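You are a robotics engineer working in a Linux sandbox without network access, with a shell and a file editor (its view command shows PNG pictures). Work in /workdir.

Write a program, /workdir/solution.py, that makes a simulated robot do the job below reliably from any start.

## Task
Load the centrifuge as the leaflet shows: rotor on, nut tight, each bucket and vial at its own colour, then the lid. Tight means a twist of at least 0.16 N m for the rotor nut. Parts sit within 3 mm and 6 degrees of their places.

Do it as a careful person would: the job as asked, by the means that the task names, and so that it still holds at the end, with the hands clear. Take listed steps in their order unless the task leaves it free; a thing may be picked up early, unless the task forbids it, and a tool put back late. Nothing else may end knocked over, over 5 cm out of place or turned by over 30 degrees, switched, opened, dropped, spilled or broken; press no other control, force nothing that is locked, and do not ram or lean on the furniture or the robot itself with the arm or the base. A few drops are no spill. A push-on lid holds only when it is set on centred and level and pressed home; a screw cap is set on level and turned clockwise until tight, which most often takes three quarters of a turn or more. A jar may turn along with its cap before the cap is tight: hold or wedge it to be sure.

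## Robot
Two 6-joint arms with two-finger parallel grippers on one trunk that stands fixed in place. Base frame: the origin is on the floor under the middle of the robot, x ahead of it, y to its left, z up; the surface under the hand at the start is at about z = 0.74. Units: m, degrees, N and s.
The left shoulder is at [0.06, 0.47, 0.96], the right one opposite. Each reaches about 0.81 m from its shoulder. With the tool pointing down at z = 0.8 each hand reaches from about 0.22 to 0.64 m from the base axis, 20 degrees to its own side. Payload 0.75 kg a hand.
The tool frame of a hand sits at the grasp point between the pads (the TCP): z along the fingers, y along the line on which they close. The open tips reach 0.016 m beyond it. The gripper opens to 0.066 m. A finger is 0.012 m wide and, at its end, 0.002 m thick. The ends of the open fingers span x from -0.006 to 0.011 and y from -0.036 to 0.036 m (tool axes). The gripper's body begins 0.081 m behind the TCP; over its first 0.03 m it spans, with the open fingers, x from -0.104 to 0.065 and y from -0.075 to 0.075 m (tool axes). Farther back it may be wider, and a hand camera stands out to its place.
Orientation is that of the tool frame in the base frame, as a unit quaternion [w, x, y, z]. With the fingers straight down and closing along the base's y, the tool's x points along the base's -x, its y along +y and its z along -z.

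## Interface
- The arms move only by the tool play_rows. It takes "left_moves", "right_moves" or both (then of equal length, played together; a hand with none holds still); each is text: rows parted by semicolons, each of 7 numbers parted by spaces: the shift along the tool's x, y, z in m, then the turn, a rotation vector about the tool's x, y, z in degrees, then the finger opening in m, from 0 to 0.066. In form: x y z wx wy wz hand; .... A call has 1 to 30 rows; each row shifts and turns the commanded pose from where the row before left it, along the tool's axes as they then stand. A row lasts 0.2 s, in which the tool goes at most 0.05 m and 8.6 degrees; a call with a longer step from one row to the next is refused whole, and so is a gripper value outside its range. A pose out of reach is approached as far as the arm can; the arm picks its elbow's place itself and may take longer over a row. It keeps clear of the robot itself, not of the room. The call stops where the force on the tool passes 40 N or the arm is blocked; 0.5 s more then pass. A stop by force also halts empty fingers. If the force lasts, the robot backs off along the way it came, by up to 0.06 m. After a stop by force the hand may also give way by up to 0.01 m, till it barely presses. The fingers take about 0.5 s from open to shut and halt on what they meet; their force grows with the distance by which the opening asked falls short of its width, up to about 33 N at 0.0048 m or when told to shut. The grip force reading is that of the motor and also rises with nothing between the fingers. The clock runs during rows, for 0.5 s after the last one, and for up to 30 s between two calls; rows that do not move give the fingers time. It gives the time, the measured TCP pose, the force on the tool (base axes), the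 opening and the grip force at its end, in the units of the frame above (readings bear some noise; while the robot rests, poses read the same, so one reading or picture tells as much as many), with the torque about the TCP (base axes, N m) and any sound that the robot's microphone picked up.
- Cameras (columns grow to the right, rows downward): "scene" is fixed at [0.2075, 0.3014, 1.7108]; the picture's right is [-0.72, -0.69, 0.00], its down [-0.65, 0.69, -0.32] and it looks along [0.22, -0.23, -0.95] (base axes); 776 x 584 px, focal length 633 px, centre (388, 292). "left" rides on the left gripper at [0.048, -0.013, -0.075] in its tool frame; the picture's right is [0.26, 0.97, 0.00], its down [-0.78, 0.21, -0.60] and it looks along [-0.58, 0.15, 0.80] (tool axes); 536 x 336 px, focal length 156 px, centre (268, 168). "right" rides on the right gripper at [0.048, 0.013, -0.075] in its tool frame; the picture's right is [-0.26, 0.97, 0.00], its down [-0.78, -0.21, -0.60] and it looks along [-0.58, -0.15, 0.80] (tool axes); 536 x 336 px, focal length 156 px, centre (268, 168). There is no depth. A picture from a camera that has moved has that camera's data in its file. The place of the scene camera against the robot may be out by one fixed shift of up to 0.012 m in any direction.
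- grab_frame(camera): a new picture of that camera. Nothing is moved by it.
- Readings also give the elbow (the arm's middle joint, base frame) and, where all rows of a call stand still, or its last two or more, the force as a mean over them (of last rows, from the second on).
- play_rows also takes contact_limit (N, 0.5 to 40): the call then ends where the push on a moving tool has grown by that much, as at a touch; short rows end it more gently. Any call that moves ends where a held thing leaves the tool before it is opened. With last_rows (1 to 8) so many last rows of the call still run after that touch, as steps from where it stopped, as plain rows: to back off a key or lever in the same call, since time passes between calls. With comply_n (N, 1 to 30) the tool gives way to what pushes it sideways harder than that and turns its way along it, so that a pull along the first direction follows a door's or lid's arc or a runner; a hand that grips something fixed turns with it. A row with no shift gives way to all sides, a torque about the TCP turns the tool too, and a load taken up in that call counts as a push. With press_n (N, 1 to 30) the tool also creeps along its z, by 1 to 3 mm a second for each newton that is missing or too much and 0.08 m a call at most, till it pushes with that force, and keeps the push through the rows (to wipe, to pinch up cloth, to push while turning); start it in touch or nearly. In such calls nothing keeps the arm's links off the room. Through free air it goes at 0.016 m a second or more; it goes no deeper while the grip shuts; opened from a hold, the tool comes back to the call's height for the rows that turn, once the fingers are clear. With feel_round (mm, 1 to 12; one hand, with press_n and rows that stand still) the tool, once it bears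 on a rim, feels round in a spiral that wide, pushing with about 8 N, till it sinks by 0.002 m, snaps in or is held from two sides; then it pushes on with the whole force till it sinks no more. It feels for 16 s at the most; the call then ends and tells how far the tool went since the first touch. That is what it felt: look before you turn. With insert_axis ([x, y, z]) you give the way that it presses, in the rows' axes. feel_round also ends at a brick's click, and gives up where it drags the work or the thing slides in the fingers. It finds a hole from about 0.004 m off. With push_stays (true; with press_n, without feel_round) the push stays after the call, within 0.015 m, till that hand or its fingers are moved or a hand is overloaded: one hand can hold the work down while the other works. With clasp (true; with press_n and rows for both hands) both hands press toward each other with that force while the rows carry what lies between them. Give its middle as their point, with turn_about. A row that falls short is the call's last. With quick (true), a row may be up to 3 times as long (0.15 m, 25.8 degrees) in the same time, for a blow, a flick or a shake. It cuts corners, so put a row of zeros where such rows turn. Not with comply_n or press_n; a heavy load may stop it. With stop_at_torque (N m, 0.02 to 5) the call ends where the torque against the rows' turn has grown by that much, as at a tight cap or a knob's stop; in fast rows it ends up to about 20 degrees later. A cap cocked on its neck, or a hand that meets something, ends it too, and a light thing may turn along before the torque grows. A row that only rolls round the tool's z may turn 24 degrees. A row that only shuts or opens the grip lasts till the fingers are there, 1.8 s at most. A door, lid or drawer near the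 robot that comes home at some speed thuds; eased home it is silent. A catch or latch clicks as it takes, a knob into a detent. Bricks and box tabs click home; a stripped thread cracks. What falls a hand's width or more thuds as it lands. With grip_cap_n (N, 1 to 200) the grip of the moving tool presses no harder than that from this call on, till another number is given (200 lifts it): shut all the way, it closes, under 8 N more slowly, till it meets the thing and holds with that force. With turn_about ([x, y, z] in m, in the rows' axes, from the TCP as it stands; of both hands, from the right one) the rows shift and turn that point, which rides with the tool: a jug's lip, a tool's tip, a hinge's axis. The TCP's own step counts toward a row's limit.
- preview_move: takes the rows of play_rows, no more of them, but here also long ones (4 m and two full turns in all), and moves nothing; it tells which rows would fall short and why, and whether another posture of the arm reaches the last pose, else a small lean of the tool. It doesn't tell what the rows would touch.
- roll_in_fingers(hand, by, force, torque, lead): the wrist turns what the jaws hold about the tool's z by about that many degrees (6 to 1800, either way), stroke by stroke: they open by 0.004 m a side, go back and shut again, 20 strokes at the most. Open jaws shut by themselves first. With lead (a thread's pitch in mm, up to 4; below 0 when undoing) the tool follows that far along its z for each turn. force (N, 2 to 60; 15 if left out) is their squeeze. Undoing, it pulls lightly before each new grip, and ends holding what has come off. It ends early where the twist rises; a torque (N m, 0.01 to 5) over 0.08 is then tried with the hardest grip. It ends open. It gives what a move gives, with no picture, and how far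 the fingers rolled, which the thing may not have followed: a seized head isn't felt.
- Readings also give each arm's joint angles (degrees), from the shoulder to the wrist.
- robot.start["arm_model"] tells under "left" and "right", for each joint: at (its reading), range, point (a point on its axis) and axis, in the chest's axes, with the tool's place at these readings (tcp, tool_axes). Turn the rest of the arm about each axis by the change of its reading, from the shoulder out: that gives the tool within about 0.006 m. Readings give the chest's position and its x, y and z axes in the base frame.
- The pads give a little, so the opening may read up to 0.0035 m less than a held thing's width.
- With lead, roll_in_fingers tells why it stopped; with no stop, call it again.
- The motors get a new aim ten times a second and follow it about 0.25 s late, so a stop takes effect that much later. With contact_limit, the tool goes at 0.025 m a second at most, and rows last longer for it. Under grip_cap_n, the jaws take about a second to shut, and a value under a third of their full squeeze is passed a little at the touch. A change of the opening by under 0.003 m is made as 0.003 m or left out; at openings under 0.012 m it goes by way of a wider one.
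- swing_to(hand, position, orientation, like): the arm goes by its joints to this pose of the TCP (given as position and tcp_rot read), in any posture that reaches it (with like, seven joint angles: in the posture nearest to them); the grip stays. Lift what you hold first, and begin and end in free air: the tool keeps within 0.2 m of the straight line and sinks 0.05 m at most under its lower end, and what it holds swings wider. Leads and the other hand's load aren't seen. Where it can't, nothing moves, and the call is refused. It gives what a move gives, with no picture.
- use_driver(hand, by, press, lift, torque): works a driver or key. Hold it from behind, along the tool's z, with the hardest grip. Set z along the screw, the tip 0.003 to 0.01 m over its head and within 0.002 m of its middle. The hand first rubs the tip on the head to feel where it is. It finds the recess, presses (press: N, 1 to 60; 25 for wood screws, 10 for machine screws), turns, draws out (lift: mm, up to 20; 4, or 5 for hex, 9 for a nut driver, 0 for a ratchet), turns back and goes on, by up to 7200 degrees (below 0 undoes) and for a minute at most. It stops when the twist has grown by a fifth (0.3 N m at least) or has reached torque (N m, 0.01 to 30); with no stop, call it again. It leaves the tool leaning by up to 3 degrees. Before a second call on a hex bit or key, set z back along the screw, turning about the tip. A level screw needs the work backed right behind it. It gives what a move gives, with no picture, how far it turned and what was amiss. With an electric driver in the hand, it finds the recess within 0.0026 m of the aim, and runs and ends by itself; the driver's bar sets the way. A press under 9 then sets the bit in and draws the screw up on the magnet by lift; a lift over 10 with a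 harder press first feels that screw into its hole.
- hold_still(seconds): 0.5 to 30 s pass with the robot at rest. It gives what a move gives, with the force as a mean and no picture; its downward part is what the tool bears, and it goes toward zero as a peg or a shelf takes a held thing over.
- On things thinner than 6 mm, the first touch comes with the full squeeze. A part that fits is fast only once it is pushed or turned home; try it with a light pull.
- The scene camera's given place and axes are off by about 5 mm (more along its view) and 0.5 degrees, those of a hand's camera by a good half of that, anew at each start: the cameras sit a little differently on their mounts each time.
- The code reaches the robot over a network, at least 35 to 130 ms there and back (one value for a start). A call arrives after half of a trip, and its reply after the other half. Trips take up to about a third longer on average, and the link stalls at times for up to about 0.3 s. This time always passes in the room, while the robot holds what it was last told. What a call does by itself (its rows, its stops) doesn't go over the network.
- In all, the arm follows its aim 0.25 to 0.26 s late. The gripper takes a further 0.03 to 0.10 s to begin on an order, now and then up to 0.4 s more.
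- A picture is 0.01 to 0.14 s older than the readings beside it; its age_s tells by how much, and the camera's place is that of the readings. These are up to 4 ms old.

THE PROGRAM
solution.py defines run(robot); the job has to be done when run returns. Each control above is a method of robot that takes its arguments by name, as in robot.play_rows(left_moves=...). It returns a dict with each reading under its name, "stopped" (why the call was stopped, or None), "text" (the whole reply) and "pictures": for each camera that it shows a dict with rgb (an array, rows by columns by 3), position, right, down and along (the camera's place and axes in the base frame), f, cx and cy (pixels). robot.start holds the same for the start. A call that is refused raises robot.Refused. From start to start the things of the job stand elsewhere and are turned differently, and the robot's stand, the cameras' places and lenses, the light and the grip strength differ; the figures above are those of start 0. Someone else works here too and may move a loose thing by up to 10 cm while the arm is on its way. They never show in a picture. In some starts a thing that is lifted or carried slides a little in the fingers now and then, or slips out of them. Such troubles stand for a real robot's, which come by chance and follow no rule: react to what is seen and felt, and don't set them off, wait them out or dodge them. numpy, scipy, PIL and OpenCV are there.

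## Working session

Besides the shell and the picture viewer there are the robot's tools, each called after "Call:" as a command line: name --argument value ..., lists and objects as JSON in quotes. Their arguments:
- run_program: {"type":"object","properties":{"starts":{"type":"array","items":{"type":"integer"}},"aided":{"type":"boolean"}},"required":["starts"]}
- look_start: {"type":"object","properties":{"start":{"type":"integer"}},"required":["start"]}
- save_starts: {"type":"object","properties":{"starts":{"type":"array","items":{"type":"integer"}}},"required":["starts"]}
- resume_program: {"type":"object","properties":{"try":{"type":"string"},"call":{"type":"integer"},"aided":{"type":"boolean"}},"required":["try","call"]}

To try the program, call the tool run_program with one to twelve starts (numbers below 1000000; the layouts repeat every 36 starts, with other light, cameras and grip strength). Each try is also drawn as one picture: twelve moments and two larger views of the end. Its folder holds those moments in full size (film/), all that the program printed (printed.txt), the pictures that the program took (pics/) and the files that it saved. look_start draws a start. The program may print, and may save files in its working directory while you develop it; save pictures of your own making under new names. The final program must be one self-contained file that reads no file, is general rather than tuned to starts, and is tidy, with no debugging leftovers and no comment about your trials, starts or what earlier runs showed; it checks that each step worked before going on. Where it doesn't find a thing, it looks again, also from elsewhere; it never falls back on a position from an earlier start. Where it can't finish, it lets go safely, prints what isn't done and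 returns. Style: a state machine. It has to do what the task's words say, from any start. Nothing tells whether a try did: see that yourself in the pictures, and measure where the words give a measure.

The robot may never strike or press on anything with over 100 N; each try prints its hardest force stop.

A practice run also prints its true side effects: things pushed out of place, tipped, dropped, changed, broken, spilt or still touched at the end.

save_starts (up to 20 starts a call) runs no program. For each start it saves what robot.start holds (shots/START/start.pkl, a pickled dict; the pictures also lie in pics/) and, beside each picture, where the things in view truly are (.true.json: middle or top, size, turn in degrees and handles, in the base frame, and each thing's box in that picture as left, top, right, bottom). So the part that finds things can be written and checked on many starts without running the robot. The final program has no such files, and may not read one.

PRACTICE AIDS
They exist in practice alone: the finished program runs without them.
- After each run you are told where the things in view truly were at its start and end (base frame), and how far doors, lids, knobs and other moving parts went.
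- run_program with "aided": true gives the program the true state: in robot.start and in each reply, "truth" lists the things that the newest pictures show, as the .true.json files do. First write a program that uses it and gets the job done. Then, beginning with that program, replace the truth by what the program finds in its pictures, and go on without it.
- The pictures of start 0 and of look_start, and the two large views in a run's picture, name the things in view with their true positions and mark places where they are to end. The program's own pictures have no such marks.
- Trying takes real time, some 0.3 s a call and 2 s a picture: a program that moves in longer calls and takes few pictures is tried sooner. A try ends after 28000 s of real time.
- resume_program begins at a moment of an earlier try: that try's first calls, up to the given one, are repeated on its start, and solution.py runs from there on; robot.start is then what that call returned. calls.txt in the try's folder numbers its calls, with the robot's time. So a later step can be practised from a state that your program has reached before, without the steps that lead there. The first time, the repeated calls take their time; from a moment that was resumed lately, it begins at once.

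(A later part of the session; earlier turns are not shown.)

```bash
cd /workdir && cat src/50_arm.py src/60_plan.py
```

```text
# ---------------------------------------------------------------- the arms

UPPER_ARM, FOREARM, HAND = np.hypot(.06, .3), .3, .2
ELBOW_OFFSET = np.arctan2(.06, .3)
JOINT_RANGE = np.array([(-170, 170), (-100, 68), (14, 172), (-168, 168), (8, 122), (-168, 168)]) * DEG
WIDEST = .066
PAD = np.array([.0027, 0, .0095])

# Sections of a finger: z, lowest and highest x, nearest and farthest y from its gripping face.
FINGER = np.array([(.0155, -.0021, .0074, 0, .0027), (-.03, -.0185, .017, .0045, .0216),
                   (-.038, -.0213, .0265, .0053, .028), (-.048, -.025, .0305, .0063, .028),
                   (-.06, -.025, .025, .0063, .028), (-.08, -.017, .023, .0063, .04)])
GRIPPER_BOXES = (((-.016, .023), (-.076, .076), (-.103, -.08)), ((.045, .067), (-.024, .024), (-.094, -.069)),
                 ((-.106, -.052), (-.025, .025), (-.14, -.1)), ((-.032, .03), (-.035, .035), (-.21, -.11)))


def finger_points(sections, opening, side):
    return np.array([(x, side * (y + opening / 2), z) for z, x0, x1, y0, y1 in sections
                     for x, y in itertools.product((x0, (x0 + x1) / 2, x1), (y0, y1))])


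def gripper_points(opening):
    """Points on the gripper in the tool's frame, and the gap that each should keep from things."""
    levels = np.array([.0155, .008, 0, -.009, -.019, -.03, -.038, -.048, -.06, -.07])
    sections = np.transpose([np.interp(-levels, -FINGER[:, 0], column) for column in FINGER.T])
    groups = [finger_points(sections, opening, side) for side in (-1, 1)]
    for box in GRIPPER_BOXES:
        groups.append(list(itertools.product(*(np.linspace(a, b, int((b - a) / .03) + 2) for a, b in box))))
    points = np.vstack(groups)
    return points, np.interp(-points[:, 2], (-.0155, .03, .09), (0, .003, .007))


class Fingers(Body):
    faint, sample_pixels = 6.0, 2.0

    def __init__(self, T, opening):
        super().__init__(T)
        self.opening = opening
        self.solids = [Hull(finger_points(sections, opening, side), .0008)
                       for side in (-1, 1) for sections in (FINGER[:2], FINGER[1:])]
        self.solids.append(Box((-.03, .023), (-.076, .076), (-.103, -.06)))

    def edges(self, eye):
        front, back, heel = (.0074, 0, .0155), (-.0021, 0, .0155), (-.02, .0049, -.0345)
        rows = []
        for a, b in ((front, back), (back, heel), ((.0074, .0027, .0155), (.0126, .0131, -.0095))):
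            for side in (-1, 1):
                ends = (np.array([a, b, (0, .003, 0)]) + [0, self.opening / 2, 0]) * [1, side, 1]
                rows.append(line(*ends[:2], unit(ends[2] - ends[:2].mean(0)), DARK, .001))
        return np.vstack(rows)


def forward(q):
    """The tool's pose and the elbow's place, from the shoulder."""
    fore = rz(q[0]) @ ry(q[1] + q[2])
    elbow = (rz(q[0]) @ ry(q[1] + ELBOW_OFFSET))[:, 2] * UPPER_ARM
    R = fore @ rz(q[3]) @ ry(q[4]) @ rz(q[5])
    return pose(elbow + fore[:, 2] * FOREARM + R[:, 2] * HAND, R), elbow


def backward(T):
    """Joint angles for one or many tool poses from the shoulder, and how far out the wrist is."""
    R = T[..., :3, :3]
    wrist = T[..., :3, 3] - R[..., 2] * HAND
    d = norm(wrist)
    turn, lean = np.arctan2(wrist[..., 1], wrist[..., 0]), np.arctan2(norm(wrist[..., :2]), wrist[..., 2])
    a = np.arccos(np.clip((UPPER_ARM ** 2 + d * d - FOREARM ** 2) / (2 * UPPER_ARM * d), -1, 1))
    b = np.arccos(np.clip((FOREARM ** 2 + d * d - UPPER_ARM ** 2) / (2 * FOREARM * d), -1, 1))
    c, s, cf, sf = np.cos(turn), np.sin(turn), np.cos(lean + b), np.sin(lean + b)
    M = np.stack([np.stack(axis, -1) for axis in ((c * cf, s * cf, -sf), (-s, c, 0 * c), (c * sf, s * sf, cf))], -2) @ R
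    return np.stack([turn, lean - a - ELBOW_OFFSET, a + b + ELBOW_OFFSET, np.arctan2(M[..., 1, 2], M[..., 0, 2]),
                     np.arccos(np.clip(M[..., 2, 2], -1, 1)), np.arctan2(M[..., 2, 1], -M[..., 2, 0])], -1), d


def quaternion_matrix(q):
    q = unit(np.array(q, float))
    return rot(unit(q[1:]) * 2 * np.arctan2(norm(q[1:]), q[0]))


def matrix_quaternion(R):
    v = rotvec(R)
    return [np.cos(norm(v) / 2), *(unit(v) * np.sin(norm(v) / 2))]


class Setback(Exception):
    """A step did not work as it should have."""


class TorqueReached(Setback):
    """A turn ended at the torque that it was given as its limit."""


class Arm:
    """One arm: its commands, its readings, and a running estimate of how they differ from the truth."""
    OFFSETS, SAG, BASE, DRIFT = slice(0, 6), slice(6, 9), slice(9, 15), slice(15, 21)
    DRIFT_COV = variances([.002] * 3, [.5 * DEG] * 3)
    # For each joint: its finest step, the scatter of its stops, and how fast its bias changes on the way.
    FINE = np.array([.03, .1, .12, .1, .08, .15]) * DEG
    SCATTER = np.array([.04, .2, .3, .22, .25, .2]) * DEG
    WANDER = np.array([.12, 1, 1, .9, .8, .6]) * DEG

    def __init__(self, robot, side):
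        self.robot, self.side = robot, side
        self.sign = 1 if side == "left" else -1
        self.shoulder = pose(np.add(robot.start["chest position"], (.06, .47 * self.sign, 0)))
        self.mount = pose((.048, -.013 * self.sign, -.075), rz(-14.84 * DEG * self.sign) @ ry(-36.62 * DEG) @ rz(90 * DEG))
        self.base = pose()
        self.errors, self.cov = np.zeros(21), None
        self.doubt()
        self.friction = np.c_[np.zeros(6), np.ones(6)]
        self.friction_cov = np.array([variances(3 * scatter, .35) for scatter in self.SCATTER])
        self.q, self.shunned = None, []
        self.read(robot.start)
        self.start_afresh()
        self.grip = WIDEST

    # Readings and the true pose

    def doubt(self):
        """Trust the errors learned so far no more than a first guess."""
        self.cov = variances(np.array([.7, 1, 1.5, 2, 2, 3]) * DEG, [2 * DEG] * 3, (.012, .012, .007), [.5 * DEG] * 3, [0] * 6)
        self.cov[self.DRIFT, self.DRIFT] = self.DRIFT_COV

    def read(self, reply):
        side = self.side
        self.reading = pose(reply[side + "_position"], quaternion_matrix(reply[side + "_tcp_rot"]))
        self.opening = reply[side + "_opening"]
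        self.force, self.torque = np.array(reply[side + "_ft_force"]), np.array(reply[side + "_ft_torque"])
        q = np.array(reply[side + "_joint angles"])[[0, 1, 3, 4, 5, 6]] * DEG
        q *= np.where([1, 0, 0, 1, 0, 1], -self.sign, 1)
        # The joint readings are coarser than the tool's position: refine them by it.
        T = forward(q)[0]
        J = np.transpose([gap(T, forward(q + 1e-6 * e)[0])[:3] / 1e-6 for e in np.eye(6)])
        q += np.linalg.lstsq(J, inner(self.shoulder, self.reading[:3, 3]) - T[:3, 3], rcond=.05)[0]
        if self.q is not None:
            keep = np.ones(21)
            keep[self.DRIFT] = np.exp(-norm((q - self.q) * [1, 1, .6, .5, .5, .4]) / 1.5 - .003)
            self.errors *= keep
            self.cov *= np.outer(keep, keep)
            self.cov[self.DRIFT, self.DRIFT] += (1 - keep[-1] ** 2) * self.DRIFT_COV
        self.q = q

    def bend(self, q, errors):
        """True joint angles less their readings."""
        T, elbow = forward(q)
        out = rz(q[0])[:, 0]
        wrist = T[:3, 3] - T[:3, 2] * HAND
        hand = wrist + .5 * HAND * T[:3, 2]
        loads = np.array([hand @ out - .5, (hand - elbow) @ out - .3, (hand - wrist) @ out * np.cos(q[3])])
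        bend = errors[self.OFFSETS].copy()
        bend[[1, 2, 4]] += errors[self.SAG] * loads / .5
        return bend

    def root(self, errors):
        return nudged(self.base @ self.shoulder, errors[self.BASE])

    def tool_at(self, q, errors):
        return nudged(self.root(errors) @ forward(q + self.bend(q, errors))[0], errors[self.DRIFT])

    @property
    def tool(self):
        """The best estimate of the tool's true pose."""
        return self.tool_at(self.q, self.errors)

    def postures(self, T):
        """True joint angles and the wrist's distance from the shoulder, for one or many tool poses."""
        return backward(inverse(self.root(self.errors)) @ T)

    def joints_for(self, T):
        """What the joints read when the tool is truly at T."""
        true = self.postures(nudged(T, -self.errors[self.DRIFT]))[0]
        return true - self.bend(true - self.bend(true, self.errors), self.errors)

    # Seeing

    def picture(self, bodies):
        view = View(self.robot.grab_frame(camera=self.side)["pictures"][self.side])
        view.T = self.tool @ self.mount
        view.blockers = [Fingers(self.tool, self.opening), *bodies]
        return view

    def calibrate_mount(self):
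        """Find how the camera sits on the gripper, from the fingers in its picture."""
        view = self.picture([])
        view.T, view.blockers = self.mount, []
        fit = align(view, [Fingers(pose(), self.opening)], variances([.003] * 3, [.003] * 3))
        if fit.hits[0] > .5 * fit.samples[0]:
            self.mount = view.T
            return True
        return False

    def camera_uncertainty(self):
        camera = self.tool @ self.mount
        H = np.transpose([gap(camera, self.tool_at(self.q, self.errors + 1e-6 * e) @ self.mount) / 1e-6 for e in np.eye(21)])
        return H, H @ self.cov @ H.T + variances([.0003] * 3, [.1 * DEG] * 3)

    def learn(self, view, fit):
        """Take in where a picture was found to be taken from."""
        H, prior = self.camera_uncertainty()
        gain = self.cov @ H.T @ np.linalg.inv(prior)
        self.errors += gain @ fit.step[:6]
        self.cov -= gain @ (prior - fit.cov[:6, :6]) @ gain.T
        self.errors[self.DRIFT] += gap(self.tool, view.T @ inverse(self.mount)) * .7

    # Moving

    def friction_terms(self, q):
        """How each joint's reading less its aim depends on its bias and on its slack."""
        widths = np.array([.14, .25 + 1.1 * norm(forward(q)[0][:2, 3]), .45, .12, .15, .1]) * DEG
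        return np.c_[np.ones(6), -self.lead * widths]

    def play(self, aims, grip=None, **options):
        """Command a run of joint aims, one a row or more if they lie far apart."""
        self.grip = self.grip if grip is None else grip
        rows = []
        for aim in aims:
            target = forward(aim)[0]
            step = gap(self.command, target)
            start, n = self.command, int(max(norm(step[:3]) / .045, norm(step[3:]) / (8.5 * DEG))) + 1
            for k in range(1, n + 1):
                before, self.command = self.command, nudged(start, step * k / n)
                row = inverse(before) @ self.command
                rows.append(" ".join(f"{x:.6f}" for x in (*row[:3, 3], *rotvec(row[:3, :3]) / DEG, self.grip)))
        for first in range(0, len(rows), 30):
            reply = self.robot.play_rows(**{self.side + "_moves": "; ".join(rows[first:first + 30])}, **options)
            self.read(reply)
            if reply["stopped"]:
                self.start_afresh()
                tight = "stop_at_torque" in options and "torque" in reply["stopped"]
                raise (TorqueReached if tight else Setback)(f"the {self.side} arm was {reply['stopped']}")
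            if any("out of reach" in key for key in reply):
                self.command = forward(self.q - (self.friction_terms(self.q) * self.friction).sum(1))[0]
                raise Setback(f"the {self.side} arm could not reach its aim")

    def start_afresh(self):
        """After a stop or a swing the command is the measured pose."""
        self.command, self.lead = inverse(self.shoulder) @ self.reading, np.zeros(6)
        self.friction_cov[:, 0, 0] += (4 * self.SCATTER) ** 2

    def follow(self, path, grip=None, free=True, **options):
        """Bring the joint readings along a path, leading each joint by its slack in the way it has to go."""
        before, aims, way = self.q, [], abs(path[-1] - self.q).max()
        for q in path:
            self.lead = np.clip(self.lead + (q - before) / self.FINE, -1, 1)
            terms = self.friction_terms(q)
            aims.append(q - (terms * self.friction).sum(1))
            aims[-1][2] = max(aims[-1][2], ELBOW_OFFSET + 9 * DEG)
            before = q
        self.play(aims, grip, **options)
        self.friction_cov[:, 0, 0] += (self.WANDER * (min(way, .6) + .08)) ** 2
        if free:
            spread = np.einsum("jab,jb->ja", self.friction_cov, terms)
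            gain = spread / ((spread * terms).sum(1) + (self.SCATTER * (1 + 2 * min(way, .5))) ** 2)[:, None]
            self.friction += gain * (self.q - aims[-1] - (terms * self.friction).sum(1))[:, None]
            self.friction[:, 1] = np.clip(self.friction[:, 1], .2, 2.2)
            self.friction_cov -= gain[:, :, None] * spread[:, None]

    def move(self, *poses, pace=.01, grip=None, free=True, **options):
        """Go straight through true tool poses; free says that the tool ends touching nothing."""
        path, start = [], self.tool
        for end in poses:
            step = gap(start, end)
            n = int(max(norm(step[:3]) / pace, norm(step[3:]) / (7.7 * DEG))) + 1
            path += [self.joints_for(nudged(start, step * k / n)) for k in range(1, n + 1)]
            start = end
        self.follow(path + path[-1:], grip, free, **options)

    def settle(self, T, tolerance):
        """Correct the tool's place a few times over, till it is near enough to T."""
        for k in range(4):
            if norm(gap(T, self.tool)[:3]) > tolerance * (1 + k // 2):
                self.move(T, pace=.006)

    def sweep(self, *poses, grip=None):
        """Go through true tool poses by the joints."""
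        path, start = [], self.q
        for end in map(self.joints_for, poses):
            n = int(max(norm(gap(forward(start)[0], forward(end)[0])[:3]) / .03, abs(end - start).max() / (7 * DEG))) + 1
            path += [start + (end - start) * k / n for k in (*range(1, n + 1), n)]
            start = end
        self.follow(path, grip)

    def set_grip(self, opening, **options):
        self.play([backward(self.command)[0]] * 2, opening, **options)

    def swing(self, T):
        """Go to a pose in the robot's own frame by the robot's own way."""
        self.read(self.robot.swing_to(hand=self.side, position=list(T[:3, 3]), orientation=matrix_quaternion(T[:3, :3])))
        self.start_afresh()


# ---------------------------------------------------------------- planning

LEANS = np.arange(-90, 91, 7.5) * DEG
HEADINGS = np.arange(36) * 10 * DEG
# The tool's orientations on a part, in that part's frame, for every heading: one on its head at
# each lean from its axis, then two across its body and two that take it from end to end.
HOLDS = np.array([[rz(h) @ R for h in HEADINGS] for R in [
    *(ry(np.pi - lean) for lean in [*LEANS, LEANS[0], LEANS[-1]]), rot(EX * np.pi / 2), rot(-EX * np.pi / 2)]])
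ON_HEAD = slice(len(LEANS))
# The heading that each hold has once the part is turned by each of the headings.
TURNED = (np.arange(36)[:, None] + np.arange(36)) % 36
STOP_COST = 5.0

Transfer = namedtuple("Transfer", "cost arm hold opening target height final")


class Obstacle(Body):
    def __init__(self, T, *solids):
        super().__init__(T)
        self.solids = solids


def surroundings(base, feeder):
    """The table, what stands behind and beside the board, and the robot's own trunk."""
    return [Obstacle(pose(), Box((-.3, .9), (-1, 1), (-.1, TABLE)), Box((.27, .9), (-1, 1), (-.1, .4)),
                     feeder or Box((-.02, .6), (-.7, -.32), (-.1, FEEDER_TOP))),
            Obstacle(base, Box((-1, .17), (-1, 1), (0, .858)))]


def room(X, bodies):
    """Distance of points from the nearest of the bodies."""
    out = np.ones(X.shape[:-1])
    for body in bodies:
        near = norm(X - body.middle) < body.radius + .06 if isinstance(body, Part) else out > 0
        out[near] = np.minimum(out[near], body.distance(X[near]))
    return out


def strain(arm, T, rise=0.0):
    """How awkward tool poses are for an arm: infinite where it cannot take them or rise from them.

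    Poses like those in which the arm has had a setback count as more awkward.
    """
    q, stretch = arm.postures(T)
    raised = T.copy()
    raised[..., 2, 3] += rise
    cost = (np.maximum(stretch - .55, 0) / .025) ** 2 + (np.maximum(25 * DEG - q[..., 4], 0) / (12 * DEG)) ** 2
    cost += (np.maximum(stretch - .588, 0) / .005) ** 2 + (np.maximum(.3 - stretch, 0) / .04) ** 2
    cost += (q[..., 3] / 1.2) ** 2 + (q[..., 5] / 2) ** 2
    for place in arm.shunned:
        alike = np.einsum("...ij,ij", T[..., :3, :3], place[:3, :3]) > 1 + 2 * np.cos(20 * DEG)
        cost += 3 * (alike & (norm(T[..., :3, 3] - place[:3, 3]) < .06))
    within = ((q > JOINT_RANGE[:, 0]) & (q < JOINT_RANGE[:, 1])).all(-1)
    return np.where(within & (stretch < .596) & (arm.postures(raised)[1] < .601), cost, np.inf)


def holds_on(part):
    heights = [part.grip_height] * len(LEANS) + [.35 * part.height] * 2 + [.5 * part.height] * 2
    T = np.tile(np.eye(4), (*HOLDS.shape[:2], 1, 1))
    T[..., :3, :3], T[..., :3, 3] = HOLDS, np.outer(heights, EZ)[:, None] - HOLDS @ PAD
    T[-2:] = T[-2:] @ pose(EZ * -.0015)
    return T


def width_in(part, hold):
    body, head = part.solids[-2:]
    across = 2 * np.where(hold[..., 2, :] @ np.r_[PAD, 1] < head.bottom, body.radius, head.radius)
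    return np.where(abs(hold[..., 2, 1]) > .7, part.height, across)


def hold_costs(arms, part, T, bodies, plays=(.007, .003), rise=.035):
    """For a part at T, the cost of every hold with every arm, and the opening that goes with it."""
    holds = holds_on(part)
    tools = T @ holds
    strains = np.array([strain(arm, tools, rise) for arm in arms])
    widths = np.maximum(width_in(part, holds), part.width * (tilt(T) < 33 * DEG))
    usable = np.isfinite(strains).any(0) & (abs(tools[..., 2, 1]) < .4) & (tools[..., 2, 2] < .05) & (widths < WIDEST)
    costs, openings = np.full(usable.shape, np.inf), np.zeros(usable.shape)
    for width, play in itertools.product(np.unique(widths), plays):
        todo, opening = usable & (widths == width) & (costs > 1.5), min(width + 2 * play, WIDEST)
        points, margins = gripper_points(opening)
        X = points @ np.swapaxes(tools[todo][:, :3, :3], 1, 2) + tools[todo][:, None, :3, 3]
        space = room(X, bodies)
        if part.radius > part.width:
            space = np.minimum(space, part.solids[0].distance(inner(T, X)))
        spare = (space - margins).min(1)
        cost = 3 * np.maximum(1 - spare / .004, 0) ** 2 + 15 * (spare < 0) + 2 - (opening - width) / plays[0]
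        graze = (.3 * margins - space).max(1)
        cost += np.where(graze > .0012, np.inf, 25 * (graze > 0))
        openings[todo] = np.where(cost < costs[todo], opening, openings[todo])
        costs[todo] = np.minimum(cost, costs[todo])
    costs[len(LEANS):] += 3
    slant = np.arccos(np.clip(-tools[..., 2, 2], -1, 1))
    return strains + costs + (slant / (45 * DEG)) ** 2 + (tools[..., 2, 1] / .12) ** 2, openings


def resting_places(part, bodies):
    """Free poses in which a part can be put down on the way, upright or else lying."""
    front = min(-.125, -.093 - part.radius)
    places = [(front, y, 0) for y in (-.09, -.045, 0, .045, .09)] + [(.055, y, 0) for y in (-.165, .165)]
    if part.radius < .02:
        places += [(-.068, y, HOUSING.high[2]) for y in (-.078, .078)]
        places += [(*(rack.low + rack.high)[:2] / 2, rack.high[2]) for rack in (BUCKET_RACK, VIAL_RACK)]
    poses = [pose(place) for place in places if BOARD.distance(np.multiply(place, (1, 1, 0)) + [-.007, 0, -.001]) < 0]
    if part.lying:
        poses += [shifted(T, (*(place - outer(T, EZ * part.height / 2)[:2]), 0))
                  for place in ((-.125, 0), (.02, .16), (.04, -.16)) for T in list(rests(part, 0, part.tilts[-1]))[::2]]
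    others = [body for body in bodies if isinstance(body, Part)]
    points = np.vstack([part.points, part.points * (1, 1, .5)])
    poses = [T for T in poses if room(outer(T, points), others).min() > .015
             and min(solid.distance(outer(T, points) + EZ * .006).min() for solid in Kit.solids) > .002]
    return poses + [part.T] * (part.flat and not part.placed)


def plan_transfer(arms, part, goal, bodies, detours):
    """The first transfer of the cheapest way to a goal, with or without stops to take a new hold."""
    taking, openings = hold_costs(arms, part, part.T, bodies)
    # The camera has to see past the part to the hole, and not at a grazing angle.
    sight = np.c_[[*np.minimum(((LEANS / DEG - 8) / 22) ** 2, ((LEANS / DEG + 60) / 15) ** 2 + 3), *[np.inf] * 4]]
    wrong_way = np.where(part.keyed & (np.arange(36) % 18 > 0), np.inf, 0)[:, None]
    ends = np.array([(hold_costs(arms, part, shifted(goal, EZ * max(height, 0)), bodies, (.003,), part.entry + .008 - height)[0]
                      + sight + 1.5 * k)[..., TURNED] + wrong_way for k, height in enumerate(part.let_go)])
    options = list(ends + (0 if part.flat or part.kind == "lid" else np.inf))
    targets = [(goal, height, True) for height in part.let_go]
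    places = resting_places(part, bodies) if detours else []
    if places:
        stops = np.array([hold_costs(arms, part, T, bodies)[0][..., TURNED] + T[2, 3] / .06 for T in places])
        onward = ends.min((0, 3)) + np.array([0 if tilt(T) < 33 * DEG else np.inf for T in places])[:, None, None, None]
        for _ in range(3):
            to_go = STOP_COST + (stops + onward[:, :, :, None]).min((1, 2, 4))
            through = stops + to_go[:, None, None, :, None]
            onward = np.minimum(onward, through.min((0, 3)))
        options += list(through)
        targets += [(T, 0.0, False) for T in places]
    costs = np.array(options) + taking[:, :, None]
    best = option, arm, lean, turn, side = np.unravel_index(np.argmin(costs), costs.shape)
    target, height, final = targets[option]
    return Transfer(costs[best], arms[arm], holds_on(part)[lean, side], openings[lean, side],
                    target @ pose(R=rz(HEADINGS[turn])), height, final)


def plan_stroke(arms, nut, bodies):
    """The arm, the hold to begin with and the clockwise angle that turn the nut farthest at one go."""
    costs = hold_costs(arms, nut, pose((*SPINDLE, nut.seat)), bodies, (.004,), .03)[0][:, ON_HEAD]
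    best = (-np.inf, None, None, 0)
    for (arm, lean, first), count in itertools.product(np.argwhere(costs < 12), range(3, 13)):
        worth = count - abs(LEANS[lean]) * 5 - 3 * costs[arm, lean, (first - np.arange(count + 1)) % 36].max()
        if worth > best[0]:
            best = worth, arms[arm], holds_on(nut)[lean, first], HEADINGS[count]
    return best[1:]
```

```bash
cd /workdir && cat src/70_cell.py; cat tools/ed.py; cat build.py; cat exp/harness.py
```

```text
# ---------------------------------------------------------------- the work cell

# Where the hands wait, in the robot's frame, for the left side.
PARKING = ((.3, .46, 1.05), (.22, .66, 1.05))
SURE = 400

InHand = namedtuple("InHand", "hold hits samples")


def fit_in_hand(view, part, tool, hold, slide, swing):
    """Fit a held part's pose in the tool's frame: it slides mostly downward, and swings about the pads."""
    part.T, closing = tool @ hold, tool[:3, 1]
    across = unit(np.cross(closing, EZ))
    shifts = (np.cross(closing, across) * slide, across * slide / 5, closing * .0003)
    turns = (closing * swing, np.cross(closing, part.T[:3, 2]) * (.3 * DEG + swing / 15), part.T[:3, 2] * swing * part.keyed)
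    spread = np.array([*(np.r_[shift, 0, 0, 0] for shift in shifts),
                       *(np.r_[np.cross(axis, part.T[:3, 3] - outer(tool, PAD)), axis] for axis in turns)])
    fit = align(view, loose=part, loose_cov=spread.T @ spread)
    return InHand(inverse(tool) @ part.T, fit.hits[1], fit.samples[1])


class Cell:
    """The arms, the kit and the parts as they are known, with the moves and looks that all steps share."""

    def __init__(self, robot):
        self.robot, self.kit, self.parts = robot, Kit(), []
        self.arms = [Arm(robot, side) for side in ("left", "right")]
        self.base, self.feeder, self.active = None, None, None
        self.held, self.in_hand, self.as_taken = None, None, None

    def obstacles(self, but=None):
        return [self.kit, *surroundings(self.base, self.feeder), *(part for part in self.parts if part is not but)]

    def loose(self):
        return [part for part in self.parts if not part.placed and part is not self.held]

    # Looking

    def overview(self):
        """Find the kit and the parts with the scene camera; False if the kit is not to be seen."""
        view = View(self.robot.grab_frame(camera="scene")["pictures"]["scene"])
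        base = find_kit(view, self.kit)
        if base is None:
            return False
        if self.base is None or norm(gap(inverse(base), inverse(self.base)) * [1, 1, 1, .3, .3, .3]) > .004:
            self.base, self.parts = base, [part for part in self.parts if part.placed]
            for arm in self.arms:
                arm.base = base
        self.take_stock(view)
        return True

    def look(self, arm, part=None, cov=None):
        """Take a picture with a hand, place it on the kit, and refine the pose of one part in it.

        Returns the view, and whether that part was seen.
        """
        if self.held:
            self.held.T = arm.tool @ self.in_hand
        view = arm.picture([self.kit, *self.parts])
        landmarks = [self.kit] + [p for p in self.parts if p.placed and p.kind == "rotor" and p is not part]
        before = part and part.T
        for doubt in (0, 8):
            arm.cov[arm.DRIFT, arm.DRIFT] += doubt * arm.DRIFT_COV
            fit = locate(view, landmarks, arm.camera_uncertainty()[1], part, cov)
            if fit:
                break
        else:
            arm.doubt()
            raise Setback("the kit is not where it was")
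        seen = fit.hits[1] >= max(8, .45 * fit.samples[1])
        arm.learn(view, fit)
        view.blockers[0].T = view.T @ inverse(arm.mount)
        if part and not seen:
            part.T = before
        return view, seen

    def take_stock(self, view, doubted=None):
        """Bring the list of loose parts up to date with a view; a doubted part has to be found anew."""
        self.feeder = self.feeder or find_feeder(view)
        matches = {part: recognise(view, part) for part in self.loose()}
        unsure = [part for part, match in matches.items() if match is None or match < .7 or part is doubted]
        found = Search(view, self.kit, [part for part in self.parts if part not in unsure]).find()
        for old, match in matches.items():
            new = min(found, key=lambda part: norm(part.middle - old.middle), default=None)
            if old in unsure and new and norm(new.middle - old.middle) < .016:
                found.remove(new)
                kept = new if old is doubted or new.detail > .9 * old.detail else old
            elif match is None:
                continue
            elif match < .45:
                self.parts.remove(old)
                continue
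            else:
                kept = old
            self.parts[self.parts.index(old)], kept.views = kept, [*old.views[-3:], view]
            if old is doubted and (kept.lying or isinstance(kept, Nut)):
                reconsider(kept, self.kit)
        for new in sorted(found, key=lambda part: -part.detail):
            lacking = sum(str(part) == str(new) for part in self.parts) < new.count
            clear = room(outer(new.T, new.points * (.5, .5, 1)), self.parts).min() > 0
            if clear and (lacking or new.detail > SURE) and not (self.feeder and self.feeder.distance(new.middle) < 0):
                self.parts.append(new)
                new.views = [view]
        for part in self.loose():
            push_clear(part)

    def take(self, arm, part):
        self.held, part.placed = part, False
        self.in_hand = self.as_taken = inverse(arm.tool) @ part.T

    def look_in_hand(self, arm, view):
        """Measure how the held part sits in the fingers, and notice if it has slid or swung."""
        part, tool = self.held, view.T @ inverse(arm.mount)
        near, far = (fit_in_hand(view, part, tool, self.as_taken, *doubt) for doubt in ((.0004, .6 * DEG), (.005, 10 * DEG)))
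        moved = norm(outer(far.hold, part.points) - outer(self.as_taken, part.points)).max()
        if far.hits > max(1.1 * near.hits + 2, .4 * far.samples) or (moved > .003 and far.hits >= max(near.hits, .6 * far.samples)):
            self.as_taken = far.hold
            near = far
        self.in_hand = near.hold
        part.T = arm.tool @ self.in_hand

    # Moving

    def clearance(self, arm, tools):
        points = gripper_points(arm.opening if self.held else arm.grip)[0]
        if self.held:
            points = np.vstack([points, outer(self.in_hand, self.held.points)])
        return room(np.array([outer(T, points) for T in tools]), self.obstacles(self.held)).min(1)

    def raised(self, arm, T, level):
        """T lifted to a level, and drawn toward the shoulder as far as the arm's reach demands."""
        T = shifted(T, EZ * max(level - T[2, 3], 0))
        wrist = T[:3, 3] - T[:3, 2] * HAND - arm.root(arm.errors)[:3, 3]
        excess = norm(wrist[:2]) - np.sqrt(.598 ** 2 - wrist[2] ** 2)
        return shifted(T, -unit(wrist * [1, 1, 0]) * max(excess, 0))

    def rise(self, arm, height):
        arm.move(self.raised(arm, arm.tool, arm.tool[2, 3] + height), pace=.008)

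    def travel(self, arm, goal, grip=None):
        """Go to a pose through free air, no higher than it takes to keep clear of things."""
        if self.active not in (None, arm):
            self.park()
        self.active = arm
        root, goal, best = arm.root(arm.errors), self.raised(arm, goal, -1), None
        for level in np.arange(.03, .31, .03):
            stops = [arm.tool, self.raised(arm, arm.tool, level), self.raised(arm, goal, level), goal]
            qs = arm.postures(np.array(stops))[0]
            spare = []
            for k, (a, b) in enumerate(zip(qs, qs[1:])):
                gaps = self.clearance(arm, [root @ forward(a + t * (b - a))[0] for t in np.linspace(0, 1, 25 if k == 1 else 7)])
                spare.append(gaps.min() - min(.028, (gaps[0] - .002, .028, gaps[-1] - .002)[k]))
            if best is None or min(spare) > best[0] + .002:
                best = min(spare), stops
            if min(spare) >= 0:
                break
        stops = best[1]
        vias = [T for T, before in zip(stops[1:3], stops) if min(norm(gap(before, T)), norm(gap(T, goal))) > .006]
        arm.sweep(*vias, goal, grip=grip)

    def parking(self, arm, choice=0):
        return pose(np.multiply(PARKING[choice], (1, arm.sign, 1)), ry(np.pi))

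    def park(self):
        """Take the working hand out of the way."""
        if self.active:
            self.travel(self.active, self.base @ self.parking(self.active))
            self.active = None

    def look_at(self, X, distance, lean):
        """A view of a point from a distance, by the hand that gets there best at about a lean, or None."""
        best = (np.inf, None, None)
        for arm in self.arms:
            T = np.tile(np.eye(4), (len(LEANS), len(HEADINGS), 1, 1))
            T[..., :3, :3] = HOLDS[ON_HEAD]
            T[..., :3, 3] = X - HOLDS[ON_HEAD] @ (arm.mount[:3, 3] + arm.mount[:3, 2] * distance)
            costs = (strain(arm, T) + abs(LEANS[:, None] - lean) / (10 * DEG)).ravel()
            order = np.argsort(costs)[:60]
            T = T.reshape(-1, 4, 4)[order]
            costs = np.where(self.clearance(arm, T) > .03, costs[order], np.inf)
            if costs.min() < best[0]:
                best = costs.min(), arm, T[np.argmin(costs)]
        _, arm, T = best
        if arm:
            self.travel(arm, T, WIDEST)
            return self.look(arm)[0]
        return None
def sub(f,a,b):
    f='/workdir/'+f if not f.startswith('/') else f
    s=open(f).read(); assert s.count(a)==1,(f,a,s.count(a)); open(f,'w').write(s.replace(a,b))
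def between(f,a,b,new):
    f='/workdir/'+f; s=open(f).read(); assert s.count(a)==1,(f,a,s.count(a)); i=s.index(a); j=s.index(b,i) if b else len(s); open(f,'w').write(s[:i]+new+s[j:])
G,V,K,P,S,A,PL,C,J=['src/%s.py'%n for n in '10_geometry 20_vision 30_kit 40_parts 45_search 50_arm 60_plan 70_cell 80_job'.split()]
"""build.py [lib] [--ck runs/X/ck_N.pkl] [extra.py ...] : joins src/*.py into solution.py (with experiments appended) and lib.py"""
import glob,sys,base64,zlib
src=''.join(open(f).read() for f in sorted(glob.glob('/workdir/src/*.py')))
open('/workdir/tools/lib.py','w').write(src)
a=sys.argv[1:]
if a[:1]==['lib']: sys.exit()
ck=None
if '--ck' in a:
    i=a.index('--ck'); ck=base64.b64encode(zlib.compress(open(a[i+1],'rb').read())).decode(); del a[i:i+2]
if a: src+='\n\nCK=%r\n'%ck
for f in a: src+='\n\n'+open(f).read()
open('/workdir/solution.py','w').write(src)
import pickle,io,base64,zlib,builtins,traceback,time
np.set_printoptions(precision=1, suppress=True, linewidth=200)
MOST_SETBACKS=6; MAXREAL=2900
class Rec:
    def __init__(s, robot):
        s._r, s.start, s.Refused = robot, robot.start, robot.Refused
        s.f = open('log.pkl', 'wb'); pickle.dump(('start', {}, robot.start), s.f); s.n = 0; s.real=0; s.t0=time.time(); s.last = robot.start
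    def __getattr__(s, name):
        def call(**k):
            t0=time.time()
            if t0-s.t0>MAXREAL: raise KeyboardInterrupt
            try: r = getattr(s._r, name)(**k)
            except s.Refused as e: tr('REFUSED',name,str(e)[:300]); raise
            s.n += 1; s.real+=time.time()-t0
            if 'time' in r: s.last = r
            if name!='grab_frame':
                r2={a:b for a,b in r.items() if a!='pictures'}
                odd=[(a,b) for a,b in r.items() if not a.startswith(('left_','right_','chest')) and a not in('text','pictures','truth','time') and b and 'joints allow' not in a and a!='stops so far']
                if odd: tr('   !!',str(odd)[:300])
            else: r2=r
            pickle.dump((name, k, r2, s.n), s.f); s.f.flush(); return r
        return call
VIEWS=open('views.pkl','wb'); TRACE=open('trace.txt','w'); REC=None
def tr(*a): builtins.print('%3d'%(REC.n if REC else 0),*a,file=TRACE,flush=True)
def desc(bs): return [(type(b).__name__,getattr(b,'colour',None),b.T,getattr(b,'opening',None)) for b in bs]
def dbg(v,bodies,tag=''):
    pickle.dump(dict(n=REC.n,tag=tag,T=v.T,bodies=desc(bodies),blockers=desc(v.blockers)),VIEWS); VIEWS.flush()
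def ck(obj):
    class P(pickle.Pickler):
        def persistent_id(s,o):
            if o is REC: return 'robot'
            if isinstance(o,type) and o.__module__==Kit.__module__: return 'cls:'+o.__name__
            if o is Transfer: return 'cls:Transfer'
    with open('ck_%d.pkl'%REC.n,'wb') as f: P(f).dump((REC.n,obj))
Part.__getstate__=lambda s:{**s.__dict__,'views':[]}
def unck():
    class U(pickle.Unpickler):
        def persistent_load(s,i): return REC if i=='robot' else globals()[i[4:]]
    REC.n,obj=U(io.BytesIO(zlib.decompress(base64.b64decode(CK)))).load(); return obj
def mm(x): return str(np.round(np.array(x)*1000,1))
def pp(p): return '%s%s t%.0f d%.0f'%(p,(p.middle*1000).round(),tilt(p.T)/DEG,p.detail)
def around(cls,name):
    def deco(f):
        orig=getattr(cls,name); setattr(cls,name,lambda s,*a,**k:f(orig,s,*a,**k))
    return deco
FITS=[]
_align=align
def align(*a,**k): f=_align(*a,**k); FITS.append(f); return f
@around(Cell,'look')
def _(o,c,a,part=None,cov=None):
    t0=a.tool; p0=part.T if part else None; del FITS[:]
    try: v,seen=o(c,a,part,cov)
    except Setback: tr('  look FAILED',['%d/%d'%(f.hits[0],f.samples[0]) for f in FITS]); raise
    f=FITS[-1]; e=gap(t0,a.tool)
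    s='  look%s %d/%d d'%('2'*(len(FITS)>1),f.hits[0],f.samples[0])+mm(e[:3])+'%.1f'%(norm(e[3:])/DEG)
    if part: s+=' %s %d/%d '%(part.kind,f.hits[1],f.samples[1])+mm(f.step[6:9])+'%.1f'%(norm(f.step[9:])/DEG)+' z%.1f'%(part.T[2,3]*1000)
    tr(s); dbg(v,[c.kit]+[p for p in (part,) if p]); return v,seen
@around(Cell,'look_in_hand')
def _(o,c,a,v):
    h0,k0=c.in_hand,c.as_taken; del FITS[:]; o(c,a,v); e=gap(c.as_taken,c.in_hand)
    s='    held '+' '.join('%d/%d'%(f.hits[1],f.samples[1]) for f in FITS)+mm(e[:3])+str(e[3:]/DEG)
    if k0 is not c.as_taken: e=gap(k0,c.as_taken); s+=' SLID'+mm(e[:3])+str(e[3:]/DEG)
    if JOB.state in('insert','set_down'): s+=' off'+mm(gap(JOB.target(),c.held.T)[:3])+'t%.1f'%(tilt(c.held.T)/DEG)
    tr(s); T=c.held.T; c.held.T=v.T@inverse(a.mount)@c.in_hand; dbg(v,[c.kit,c.held]+([JOB.slot.carrier.part] if JOB.slot.carrier and JOB.state=='insert' else [])); c.held.T=T
@around(Cell,'take_stock')
def _(o,c,v,*a):
    old=list(c.parts); o(c,v,*a)
    tr('  stock -',[pp(p) for p in old if p not in c.parts and not any(str(q)==str(p) and norm(q.middle-p.middle)<.004 and abs(tilt(p.T)-tilt(q.T))<.15 for q in c.parts)],
       '+',[pp(p) for p in c.parts if p not in old and not any(str(q)==str(p) and norm(q.middle-p.middle)<.004 and abs(tilt(p.T)-tilt(q.T))<.15 for q in old)])
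    dbg(v,[c.kit]+c.parts)
@around(Arm,'move')
def _(o,a,*P,**k):
    o(a,*P,**k); e=gap(P[-1],a.tool); tr('  move err' if k.get('free',True) else '  STAB err',mm(e[:3]),'%.1f'%(norm(e[3:])/DEG),'F',a.force,'tq%.2f'%a.torque[2],'op%.1f'%(a.opening*1000))
def state(name):
    @around(Job,name)
    def _(o,j):
        j.state=name
        if name in('choose','insert'): ck(j)
        tr('==',name,'t%.0f'%REC.last['time'],pp(j.part) if name in('approach','check') else '')
        if name=='approach':
            g=j.transfer; tr('  plan',g.arm.side,'lean %.0f cost %.1f op%.0f'%(np.arcsin(-g.hold[2,0])/DEG,g.cost,g.opening*1000),mm(g.target[:3,3]),g.height,g.final)
        try: return o(j)
        except (Setback,REC.Refused) as e: tr('SETBACK',e); raise
for n in 'survey review search choose approach grasp set_down insert release check tighten recover put_aside put_back finish'.split(): state(n)
def resume(j):
    return getattr(j,j.state)
def run(robot):
    global REC,JOB
    REC=Rec(robot); JOB=unck() if CK else Job(REC)
    if CK:
        first=resume(JOB); survey=JOB.survey
        def once(): del JOB.survey; return first()
        JOB.survey=once
    try: JOB.run()
    except KeyboardInterrupt: tr('CUT'); builtins.print('cut')
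    except Exception: tr(traceback.format_exc()); builtins.print(traceback.format_exc()[-600:])
    tr('END real %.0f of %.0f'%(REC.real,time.time()-REC.t0),JOB.setbacks)
```

```bash
cd /workdir && cat src/80_job.py
```

```text
# ---------------------------------------------------------------- the job

# Points that the hands look at: always the first four, the others while a part is lacking.
LOOKOUTS = ((-.11, .19), (.08, .22), (-.1, -.2), (.08, -.2), (-.17, -.12), (-.1, -.32), (-.18, -.28), (.16, -.24),
            (-.16, 0), (.035, 0), (-.19, .14), (-.16, .3), (-.02, .14), (-.04, .31), (.15, .28))
MOST_SETBACKS, MOST_SWING = 25, 18 * DEG
TIGHT, NUT_TURNS = .175, 10


class Slot:
    """The place of one part: on the spindle, or at a point of the part in another slot."""

    def __init__(self, sort, colour=None, carrier=None, at=(0, 0)):
        self.sort, self.colour, self.carrier, self.at, self.part = sort, colour, carrier, at, None

    def __str__(self):
        return str(self.sort(None, self.colour))

    @property
    def T(self):
        xy = outer(self.carrier.part.T, (*self.at, 0))[:2] if self.carrier else SPINDLE
        return pose((*xy, self.sort.seat))

    def takes(self, part):
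        return type(part) is self.sort and part.colour == self.colour

    def holds(self, part):
        off = part.T[:3, 3] - self.T[:3, 3]
        turn = abs(wrap(heading(part.T), np.pi)) * part.keyed
        level = max(tilt(part.T), turn) < 6 * DEG
        return self.takes(part) and level and norm(off[:2]) < part.astray and off[2] < part.proud

    def fill(self, part):
        self.part, part.placed = part, True
        part.T = pose(part.T[:3, 3], rz(heading(part.T)))


class Job:
    """A state machine: each state is a method that does one step and returns the next state."""

    def __init__(self, robot):
        self.robot, self.cell = robot, Cell(robot)
        rotor = Slot(Rotor)
        buckets = [Slot(Bucket, colour, rotor, at) for colour, at in Rotor.holes]
        self.nut = Slot(Nut)
        self.stages = [[rotor], [self.nut], buckets, [Slot(Vial, slot.colour, slot) for slot in buckets], [Slot(Lid)]]
        self.slot = self.part = self.transfer = self.origin = self.taken_at = None
        self.screwed = self.tight = self.diverted = False
        self.setbacks, self.surveys, self.replans = [], 0, 0

    def run(self):
        state = self.survey
        while state:
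            try:
                state = state()
            except (Setback, self.robot.Refused, np.linalg.LinAlgError) as setback:
                self.setbacks.append(str(setback))
                if self.cell.active:
                    self.cell.active.shunned.append(self.cell.active.tool)
                state = {MOST_SETBACKS + 3: self.finish, MOST_SETBACKS + 4: None}.get(len(self.setbacks), self.recover)
        missing = [str(slot) for stage in self.stages for slot in stage if not slot.part]
        if missing:
            print(f"Not done, as {self.setbacks[-1]}. Not in place: {', '.join(missing)}.")
        if not self.tight:
            print("Not done: the rotor nut was not felt to be tight.")

    # Helpers

    @property
    def arm(self):
        return self.transfer.arm

    def lacking(self):
        """The empty slots for which no part is known."""
        spare, out = self.cell.loose(), []
        for slot in (slot for stage in self.stages for slot in stage if not slot.part):
            part = next(filter(slot.takes, spare), None)
            spare.remove(part) if part else out.append(slot)
        return out

    def target(self):
        """Where the held part is to go, by the newest measurements."""
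        T = self.transfer.target
        return pose(self.slot.T[:3, 3], T[:3, :3]) if self.transfer.final else T

    def tool_for(self, height):
        """The tool's pose that holds the part at a height over its target."""
        return shifted(self.target(), EZ * height) @ inverse(self.cell.in_hand)

    def height(self):
        """How far the held part is over its target."""
        return self.part.T[2, 3] - self.target()[2, 3]

    def engaged(self):
        """Whether the held part is already some way into its place."""
        off = (self.arm.tool @ self.cell.in_hand - self.target())[:3, 3]
        return self.transfer.final and norm(off[:2]) < .005 and off[2] < self.part.deep

    def check_hold(self):
        if not -.0045 < self.arm.opening - width_in(self.part, self.transfer.hold) < .002:
            raise Setback(f"the {self.part} is not between the fingers")

    def watch(self):
        """Measure the held part and what it goes into, in one picture."""
        self.check_hold()
        cell, final = self.cell, self.transfer.final
        off = (self.arm.tool @ cell.in_hand - self.target())[:3, 3]
        in_sight = final and self.slot.carrier and norm(off[:2]) < .03 and off[2] > self.part.entry + .012
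        carrier = self.slot.carrier.part if in_sight else None
        cell.look_in_hand(self.arm, cell.look(self.arm, carrier, carrier and carrier.play)[0])
        if final and cell.in_hand[:3, 2] @ self.transfer.hold[2, :3] < np.cos(MOST_SWING):
            raise Setback(f"the {self.part} has swung round in the fingers")

    def let_go(self):
        self.arm.set_grip(min(max(width_in(self.part, self.transfer.hold), self.part.width) + .007, WIDEST))
        self.cell.held = None

    def track(self, shift):
        if not self.cell.look(self.arm, self.part, self.part.freedom(shift, 3 * DEG))[1]:
            raise Setback(f"the {self.part} is not where it was")

    # States

    def survey(self):
        """Find the kit and the parts from afar."""
        cell = self.cell
        cell.park()
        for choice in np.roll(range(len(PARKING)), self.surveys):
            for arm in cell.arms:
                arm.swing(cell.parking(arm, choice))
            if cell.overview():
                break
        else:
            raise Setback("the kit is not to be seen")
        self.surveys += 1
        if self.slot:
            return self.review
        for arm in cell.arms:
            arm.calibrate_mount()
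        return self.search

    def review(self):
        """Look into the bowl, each time from another angle, and see which places of this stage are truly filled."""
        cell = self.cell
        view = cell.look_at(np.array([*SPINDLE, RIM]), .19, (20, 20, 0, -20, 35)[self.surveys % 5] * DEG)
        for slot in next(stage for stage in self.stages if self.slot in stage) if view else ():
            near = [part for part in filter(slot.takes, cell.loose()) if norm((part.T - slot.T)[:2, 3]) < .015]
            part = slot.part or (near[0] if near else slot.sort(slot.T, slot.colour))
            before, known = part.T, part in cell.parts
            fit = align(view, loose=part, loose_cov=part.freedom(.0015, 3 * DEG) + variances(0, 0, part.proud / 4, 0, 0, 0))
            share = fit.hits[1] / fit.samples[1] if fit.samples[1] >= 25 else .45
            if share > .55 and slot.holds(part) and (not part.colour or colour_shown(view, part) > .85):
                cell.parts += [] if known else [part]
                slot.fill(part)
            elif share < .3 and known:
                cell.parts.remove(part)
                slot.part = None
            else:
                part.T = before
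        return self.search

    def search(self):
        """Look closer with the hands: once all round the board, and further on while a part is lacking."""
        for k, point in enumerate(LOOKOUTS):
            if self.lacking() or (k < 4 and not self.slot):
                view = self.cell.look_at(np.array([*point, .025]), .22 if k < 4 else .19, -7 * DEG)
                if view:
                    self.cell.take_stock(view)
        return self.choose

    def choose(self):
        """Pick the next slot, the part for it and the way to get it there."""
        cell = self.cell
        if len(self.setbacks) > MOST_SETBACKS:
            return self.finish
        if self.nut.part and not self.screwed:
            return self.tighten
        slots = next(filter(None, ([slot for slot in stage if not slot.part] for stage in self.stages)), None)
        if not slots:
            return self.finish
        if any(slot in self.lacking() for slot in slots):
            self.setbacks.append("a part is not to be found")
            return self.survey if self.setbacks.count(self.setbacks[-1]) < 6 else self.finish
        # The hardest place to reach comes first, while there is most room round it.
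        for slot in sorted(slots, key=lambda s: -min(norm((arm.root(arm.errors) - s.T)[:2, 3]) for arm in cell.arms)):
            for detours in (False, True):
                plans = [(plan_transfer(cell.arms, part, slot.T, cell.obstacles(part), detours), part)
                         for part in filter(slot.takes, cell.loose())]
                self.transfer, self.part = min(plans, key=lambda plan: plan[0].cost + 5 * (plan[1].detail < SURE))
                if self.transfer.cost < (np.inf if detours else STOP_COST + 2):
                    self.slot = slot
                    return self.approach
        for part in filter(slots[0].takes, cell.loose()):
            cell.parts.remove(part)
        raise Setback(f"there is no way to take the {slots[0]} to its place")

    def approach(self):
        """Go over the part and make sure that it lies as the plan has it."""
        cell, part, planned = self.cell, self.part, self.part.T
        cell.travel(self.arm, shifted(planned @ self.transfer.hold, EZ * .05), min(self.transfer.opening + .01, WIDEST))
        part.detail = 0
        cell.take_stock(cell.look(self.arm)[0], part if len(part.tilts) > 1 else None)
        for now in filter(self.slot.takes, cell.loose()):
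            if now.keyed:
                now.T = min(now.T, now.T @ pose(R=rz(np.pi)), key=lambda T: norm(gap(planned, T)))
            elif not now.lying:
                now.T = pose(now.T[:3, 3], between(planned[:3, 2], now.T[:3, 2]) @ planned[:3, :3])
            step = gap(planned, now.T)
            if norm(step[:3]) < .004 and norm(step[3:]) < 8 * DEG:
                self.part, self.replans = now, 0
                return self.grasp
        self.replans += 1
        if self.replans > 4:
            self.replans = 0
            raise Setback(f"the {part} is not where it was")
        return self.choose

    def grasp(self):
        cell, arm, part, hold = self.cell, self.arm, self.part, self.transfer.hold
        part.views = []
        for height, doubt in ((.022, .002), (0, .001)):
            arm.move(shifted(part.T @ hold, EZ * height), pace=.007, grip=self.transfer.opening)
            self.track(doubt)
        arm.settle(part.T @ hold, .0012)
        arm.set_grip(0)
        self.check_hold()
        cell.look(arm, part, part.freedom(.002, 3 * DEG))
        cell.take(arm, part)
        self.origin, self.taken_at, self.diverted = part.T, arm.tool, False
        cell.rise(arm, .045)
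        self.watch()
        return self.insert if self.transfer.final else self.set_down

    def set_down(self):
        """Put the held part down on its resting place."""
        self.cell.travel(self.arm, self.tool_for(.03))
        self.watch()
        self.arm.move(self.tool_for(.012), pace=.006)
        self.watch()
        for depth in (.002, .005):
            self.arm.move(self.tool_for(-depth), pace=.004, free=False)
            self.watch()
            if self.height() < .0015:
                break
        return self.release

    def insert(self):
        """Lower the part into its place; if it lands on the rim, come back up and aim away from that side."""
        cell, arm, entry, aside = self.cell, self.arm, self.part.entry, np.zeros(3)
        cell.travel(arm, self.tool_for(entry + .035))
        self.watch()
        for _ in range(8):
            for over in (.018, .011, .005):
                arm.move(cell.raised(arm, shifted(self.tool_for(entry + over), aside), -1), pace=.005)
                if over != .011:
                    self.watch()
            arm.move(shifted(self.tool_for(entry - .007), aside), pace=.004, free=False)
            self.watch()
            if self.height() < max(entry - .003, self.part.proud):
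                arm.move(self.tool_for(self.transfer.height), pace=.004, free=False)
                self.watch()
                if self.height() < self.part.deep:
                    return self.release
            aside = .0006 * unit((self.target() - self.part.T)[:3, 3] * [1, 1, 0])
            cell.rise(arm, entry + .025 - self.height())
        raise Setback(f"the {self.part} does not go into its place")

    def release(self):
        cell, part = self.cell, self.part
        self.let_go()
        T = self.target()
        part.T = pose((*part.T[:2, 3], T[2, 3] + .005 * (self.transfer.final and part.kind == "rotor nut")), T[:3, :3])
        cell.rise(self.arm, .04)
        return self.check

    def check(self):
        """See that the part stands where it was put."""
        part, final = self.part, self.transfer.final
        seen = self.cell.look(self.arm, part, part.freedom(.002, 3 * DEG) + variances(0, 0, .003 * final, .03 * final, .03 * final, 0))[1]
        if not seen or (final and not self.slot.holds(part)):
            raise Setback(f"the {part} did not stay where it was put")
        if final:
            self.slot.fill(part)
        return self.review if final and all(slot.part for slot in self.stages[-2]) and not self.stages[-1][0].part else self.choose

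    def tighten(self):
        """Screw the nut down stroke by stroke, till it sits on the rotor and has borne the twist twice."""
        cell, nut, rotor = self.cell, self.nut.part, self.stages[0][0].part
        arm, hold, arc = plan_stroke(cell.arms, nut, cell.obstacles(nut))
        if not arm:
            raise Setback("there is no room to turn the nut")
        opening, borne, levels = nut.width + .009, [], []
        angles = np.linspace(0, arc, int(arc / (7.3 * DEG)) + 2)

        def tool(angle):
            return pose((*SPINDLE, nut.T[2, 3]), rz(-angle)) @ hold

        cell.travel(arm, shifted(tool(0), EZ * .025), opening)
        for _ in range(int(NUT_TURNS * 2 * np.pi / arc)):
            cell.look(arm, nut, variances(.0005, .0005, .001, 0, 0, 0))
            levels.append(nut.T[2, 3])
            arm.settle(tool(0), .0022)
            arm.set_grip(0)
            if abs(arm.opening - nut.width) > .004:
                raise Setback("the nut is not between the fingers")
            borne.append(False)
            try:
                arm.move(*map(tool, angles[1:]), free=False, stop_at_torque=TIGHT)
            except TorqueReached:
                borne[-1] = True
            arm.set_grip(opening)
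            down = levels[-1] < max(nut.seat, rotor.T[2, 3] + rotor.height) + .003
            self.tight = sum(borne[-3:]) >= 2 and down or sum(borne[-5:]) == 5
            stalled = sum(level < levels[-1] + .0004 for level in levels) * arc > 3 * np.pi
            if self.tight or (stalled and down):
                self.screwed = True
                cell.rise(arm, .04)
                return self.survey
            reached = min(angles, key=lambda angle: norm(gap(tool(angle), arm.tool)))
            arm.move(*map(tool, angles[angles <= max(reached - .01, 0)][::-1]))
        raise Setback("the nut does not get tight")

    def recover(self):
        """After a setback: get the hand clear, put down what it still holds, and take stock anew."""
        cell, arm = self.cell, self.cell.active
        if arm:
            if cell.held:
                arm.set_grip(0)
                if abs(arm.opening - width_in(cell.held, self.transfer.hold)) < .0045:
                    return self.release if self.engaged() else self.put_back if self.diverted else self.put_aside
                cell.parts.remove(cell.held)
                cell.held = None
            arm.set_grip(min(max(arm.opening + .007, arm.grip), WIDEST))
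            cell.rise(arm, .05)
        for part in cell.loose():
            part.detail = min(part.detail, SURE)
        return self.survey if len(self.setbacks) <= MOST_SETBACKS else self.finish

    def put_aside(self):
        """Find the easiest resting place for the held part, as it now sits in the fingers."""
        cell, arm, part = self.cell, self.arm, self.part
        self.diverted = True
        cell.rise(arm, .04)
        cell.look_in_hand(arm, cell.look(arm)[0])
        bodies, part.T = cell.obstacles(part), self.origin
        places = [T for T in (*resting_places(part, bodies), self.origin) if T is not self.origin or not in_rack(part)]
        places = np.array([T @ pose(R=rz(turn)) for T in places for turn in HEADINGS]).reshape(-1, 4, 4)
        tools, (points, margins) = places @ inverse(cell.in_hand), gripper_points(arm.opening + .008)
        spare = (room(points @ np.swapaxes(tools[:, :3, :3], 1, 2) + tools[:, None, :3, 3], bodies) - margins).min(1)
        costs = strain(arm, tools, .035) + np.where(spare > 0, .004 / (abs(spare) + .001), np.inf)
        costs += 2 * tools[:, 2, 2] - 3 * places[:, 2, 2] + places[:, 2, 3] / .06
        if not np.isfinite(costs).any():
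            return self.put_back
        self.transfer = self.transfer._replace(target=places[np.argmin(costs)], final=False)
        return self.set_down

    def put_back(self):
        """Return the held part to where it was taken from, and let it go there."""
        self.cell.travel(self.arm, shifted(self.taken_at, EZ * .05))
        with suppress(Setback):
            self.arm.move(self.taken_at, pace=.005, free=False)
        self.let_go()
        self.part.T = self.origin
        return self.recover

    def finish(self):
        """Lower whatever is still held till it touches, let go, and take the hand clear."""
        cell, arm = self.cell, self.cell.active
        if cell.held:
            with suppress(Setback):
                arm.move(shifted(arm.tool, EZ * (TABLE - (arm.tool @ cell.in_hand)[2, 3])), free=False, contact_limit=10)
            self.let_go()
            cell.rise(arm, .06)
        cell.park()


def run(robot):
    Job(robot).run()
```

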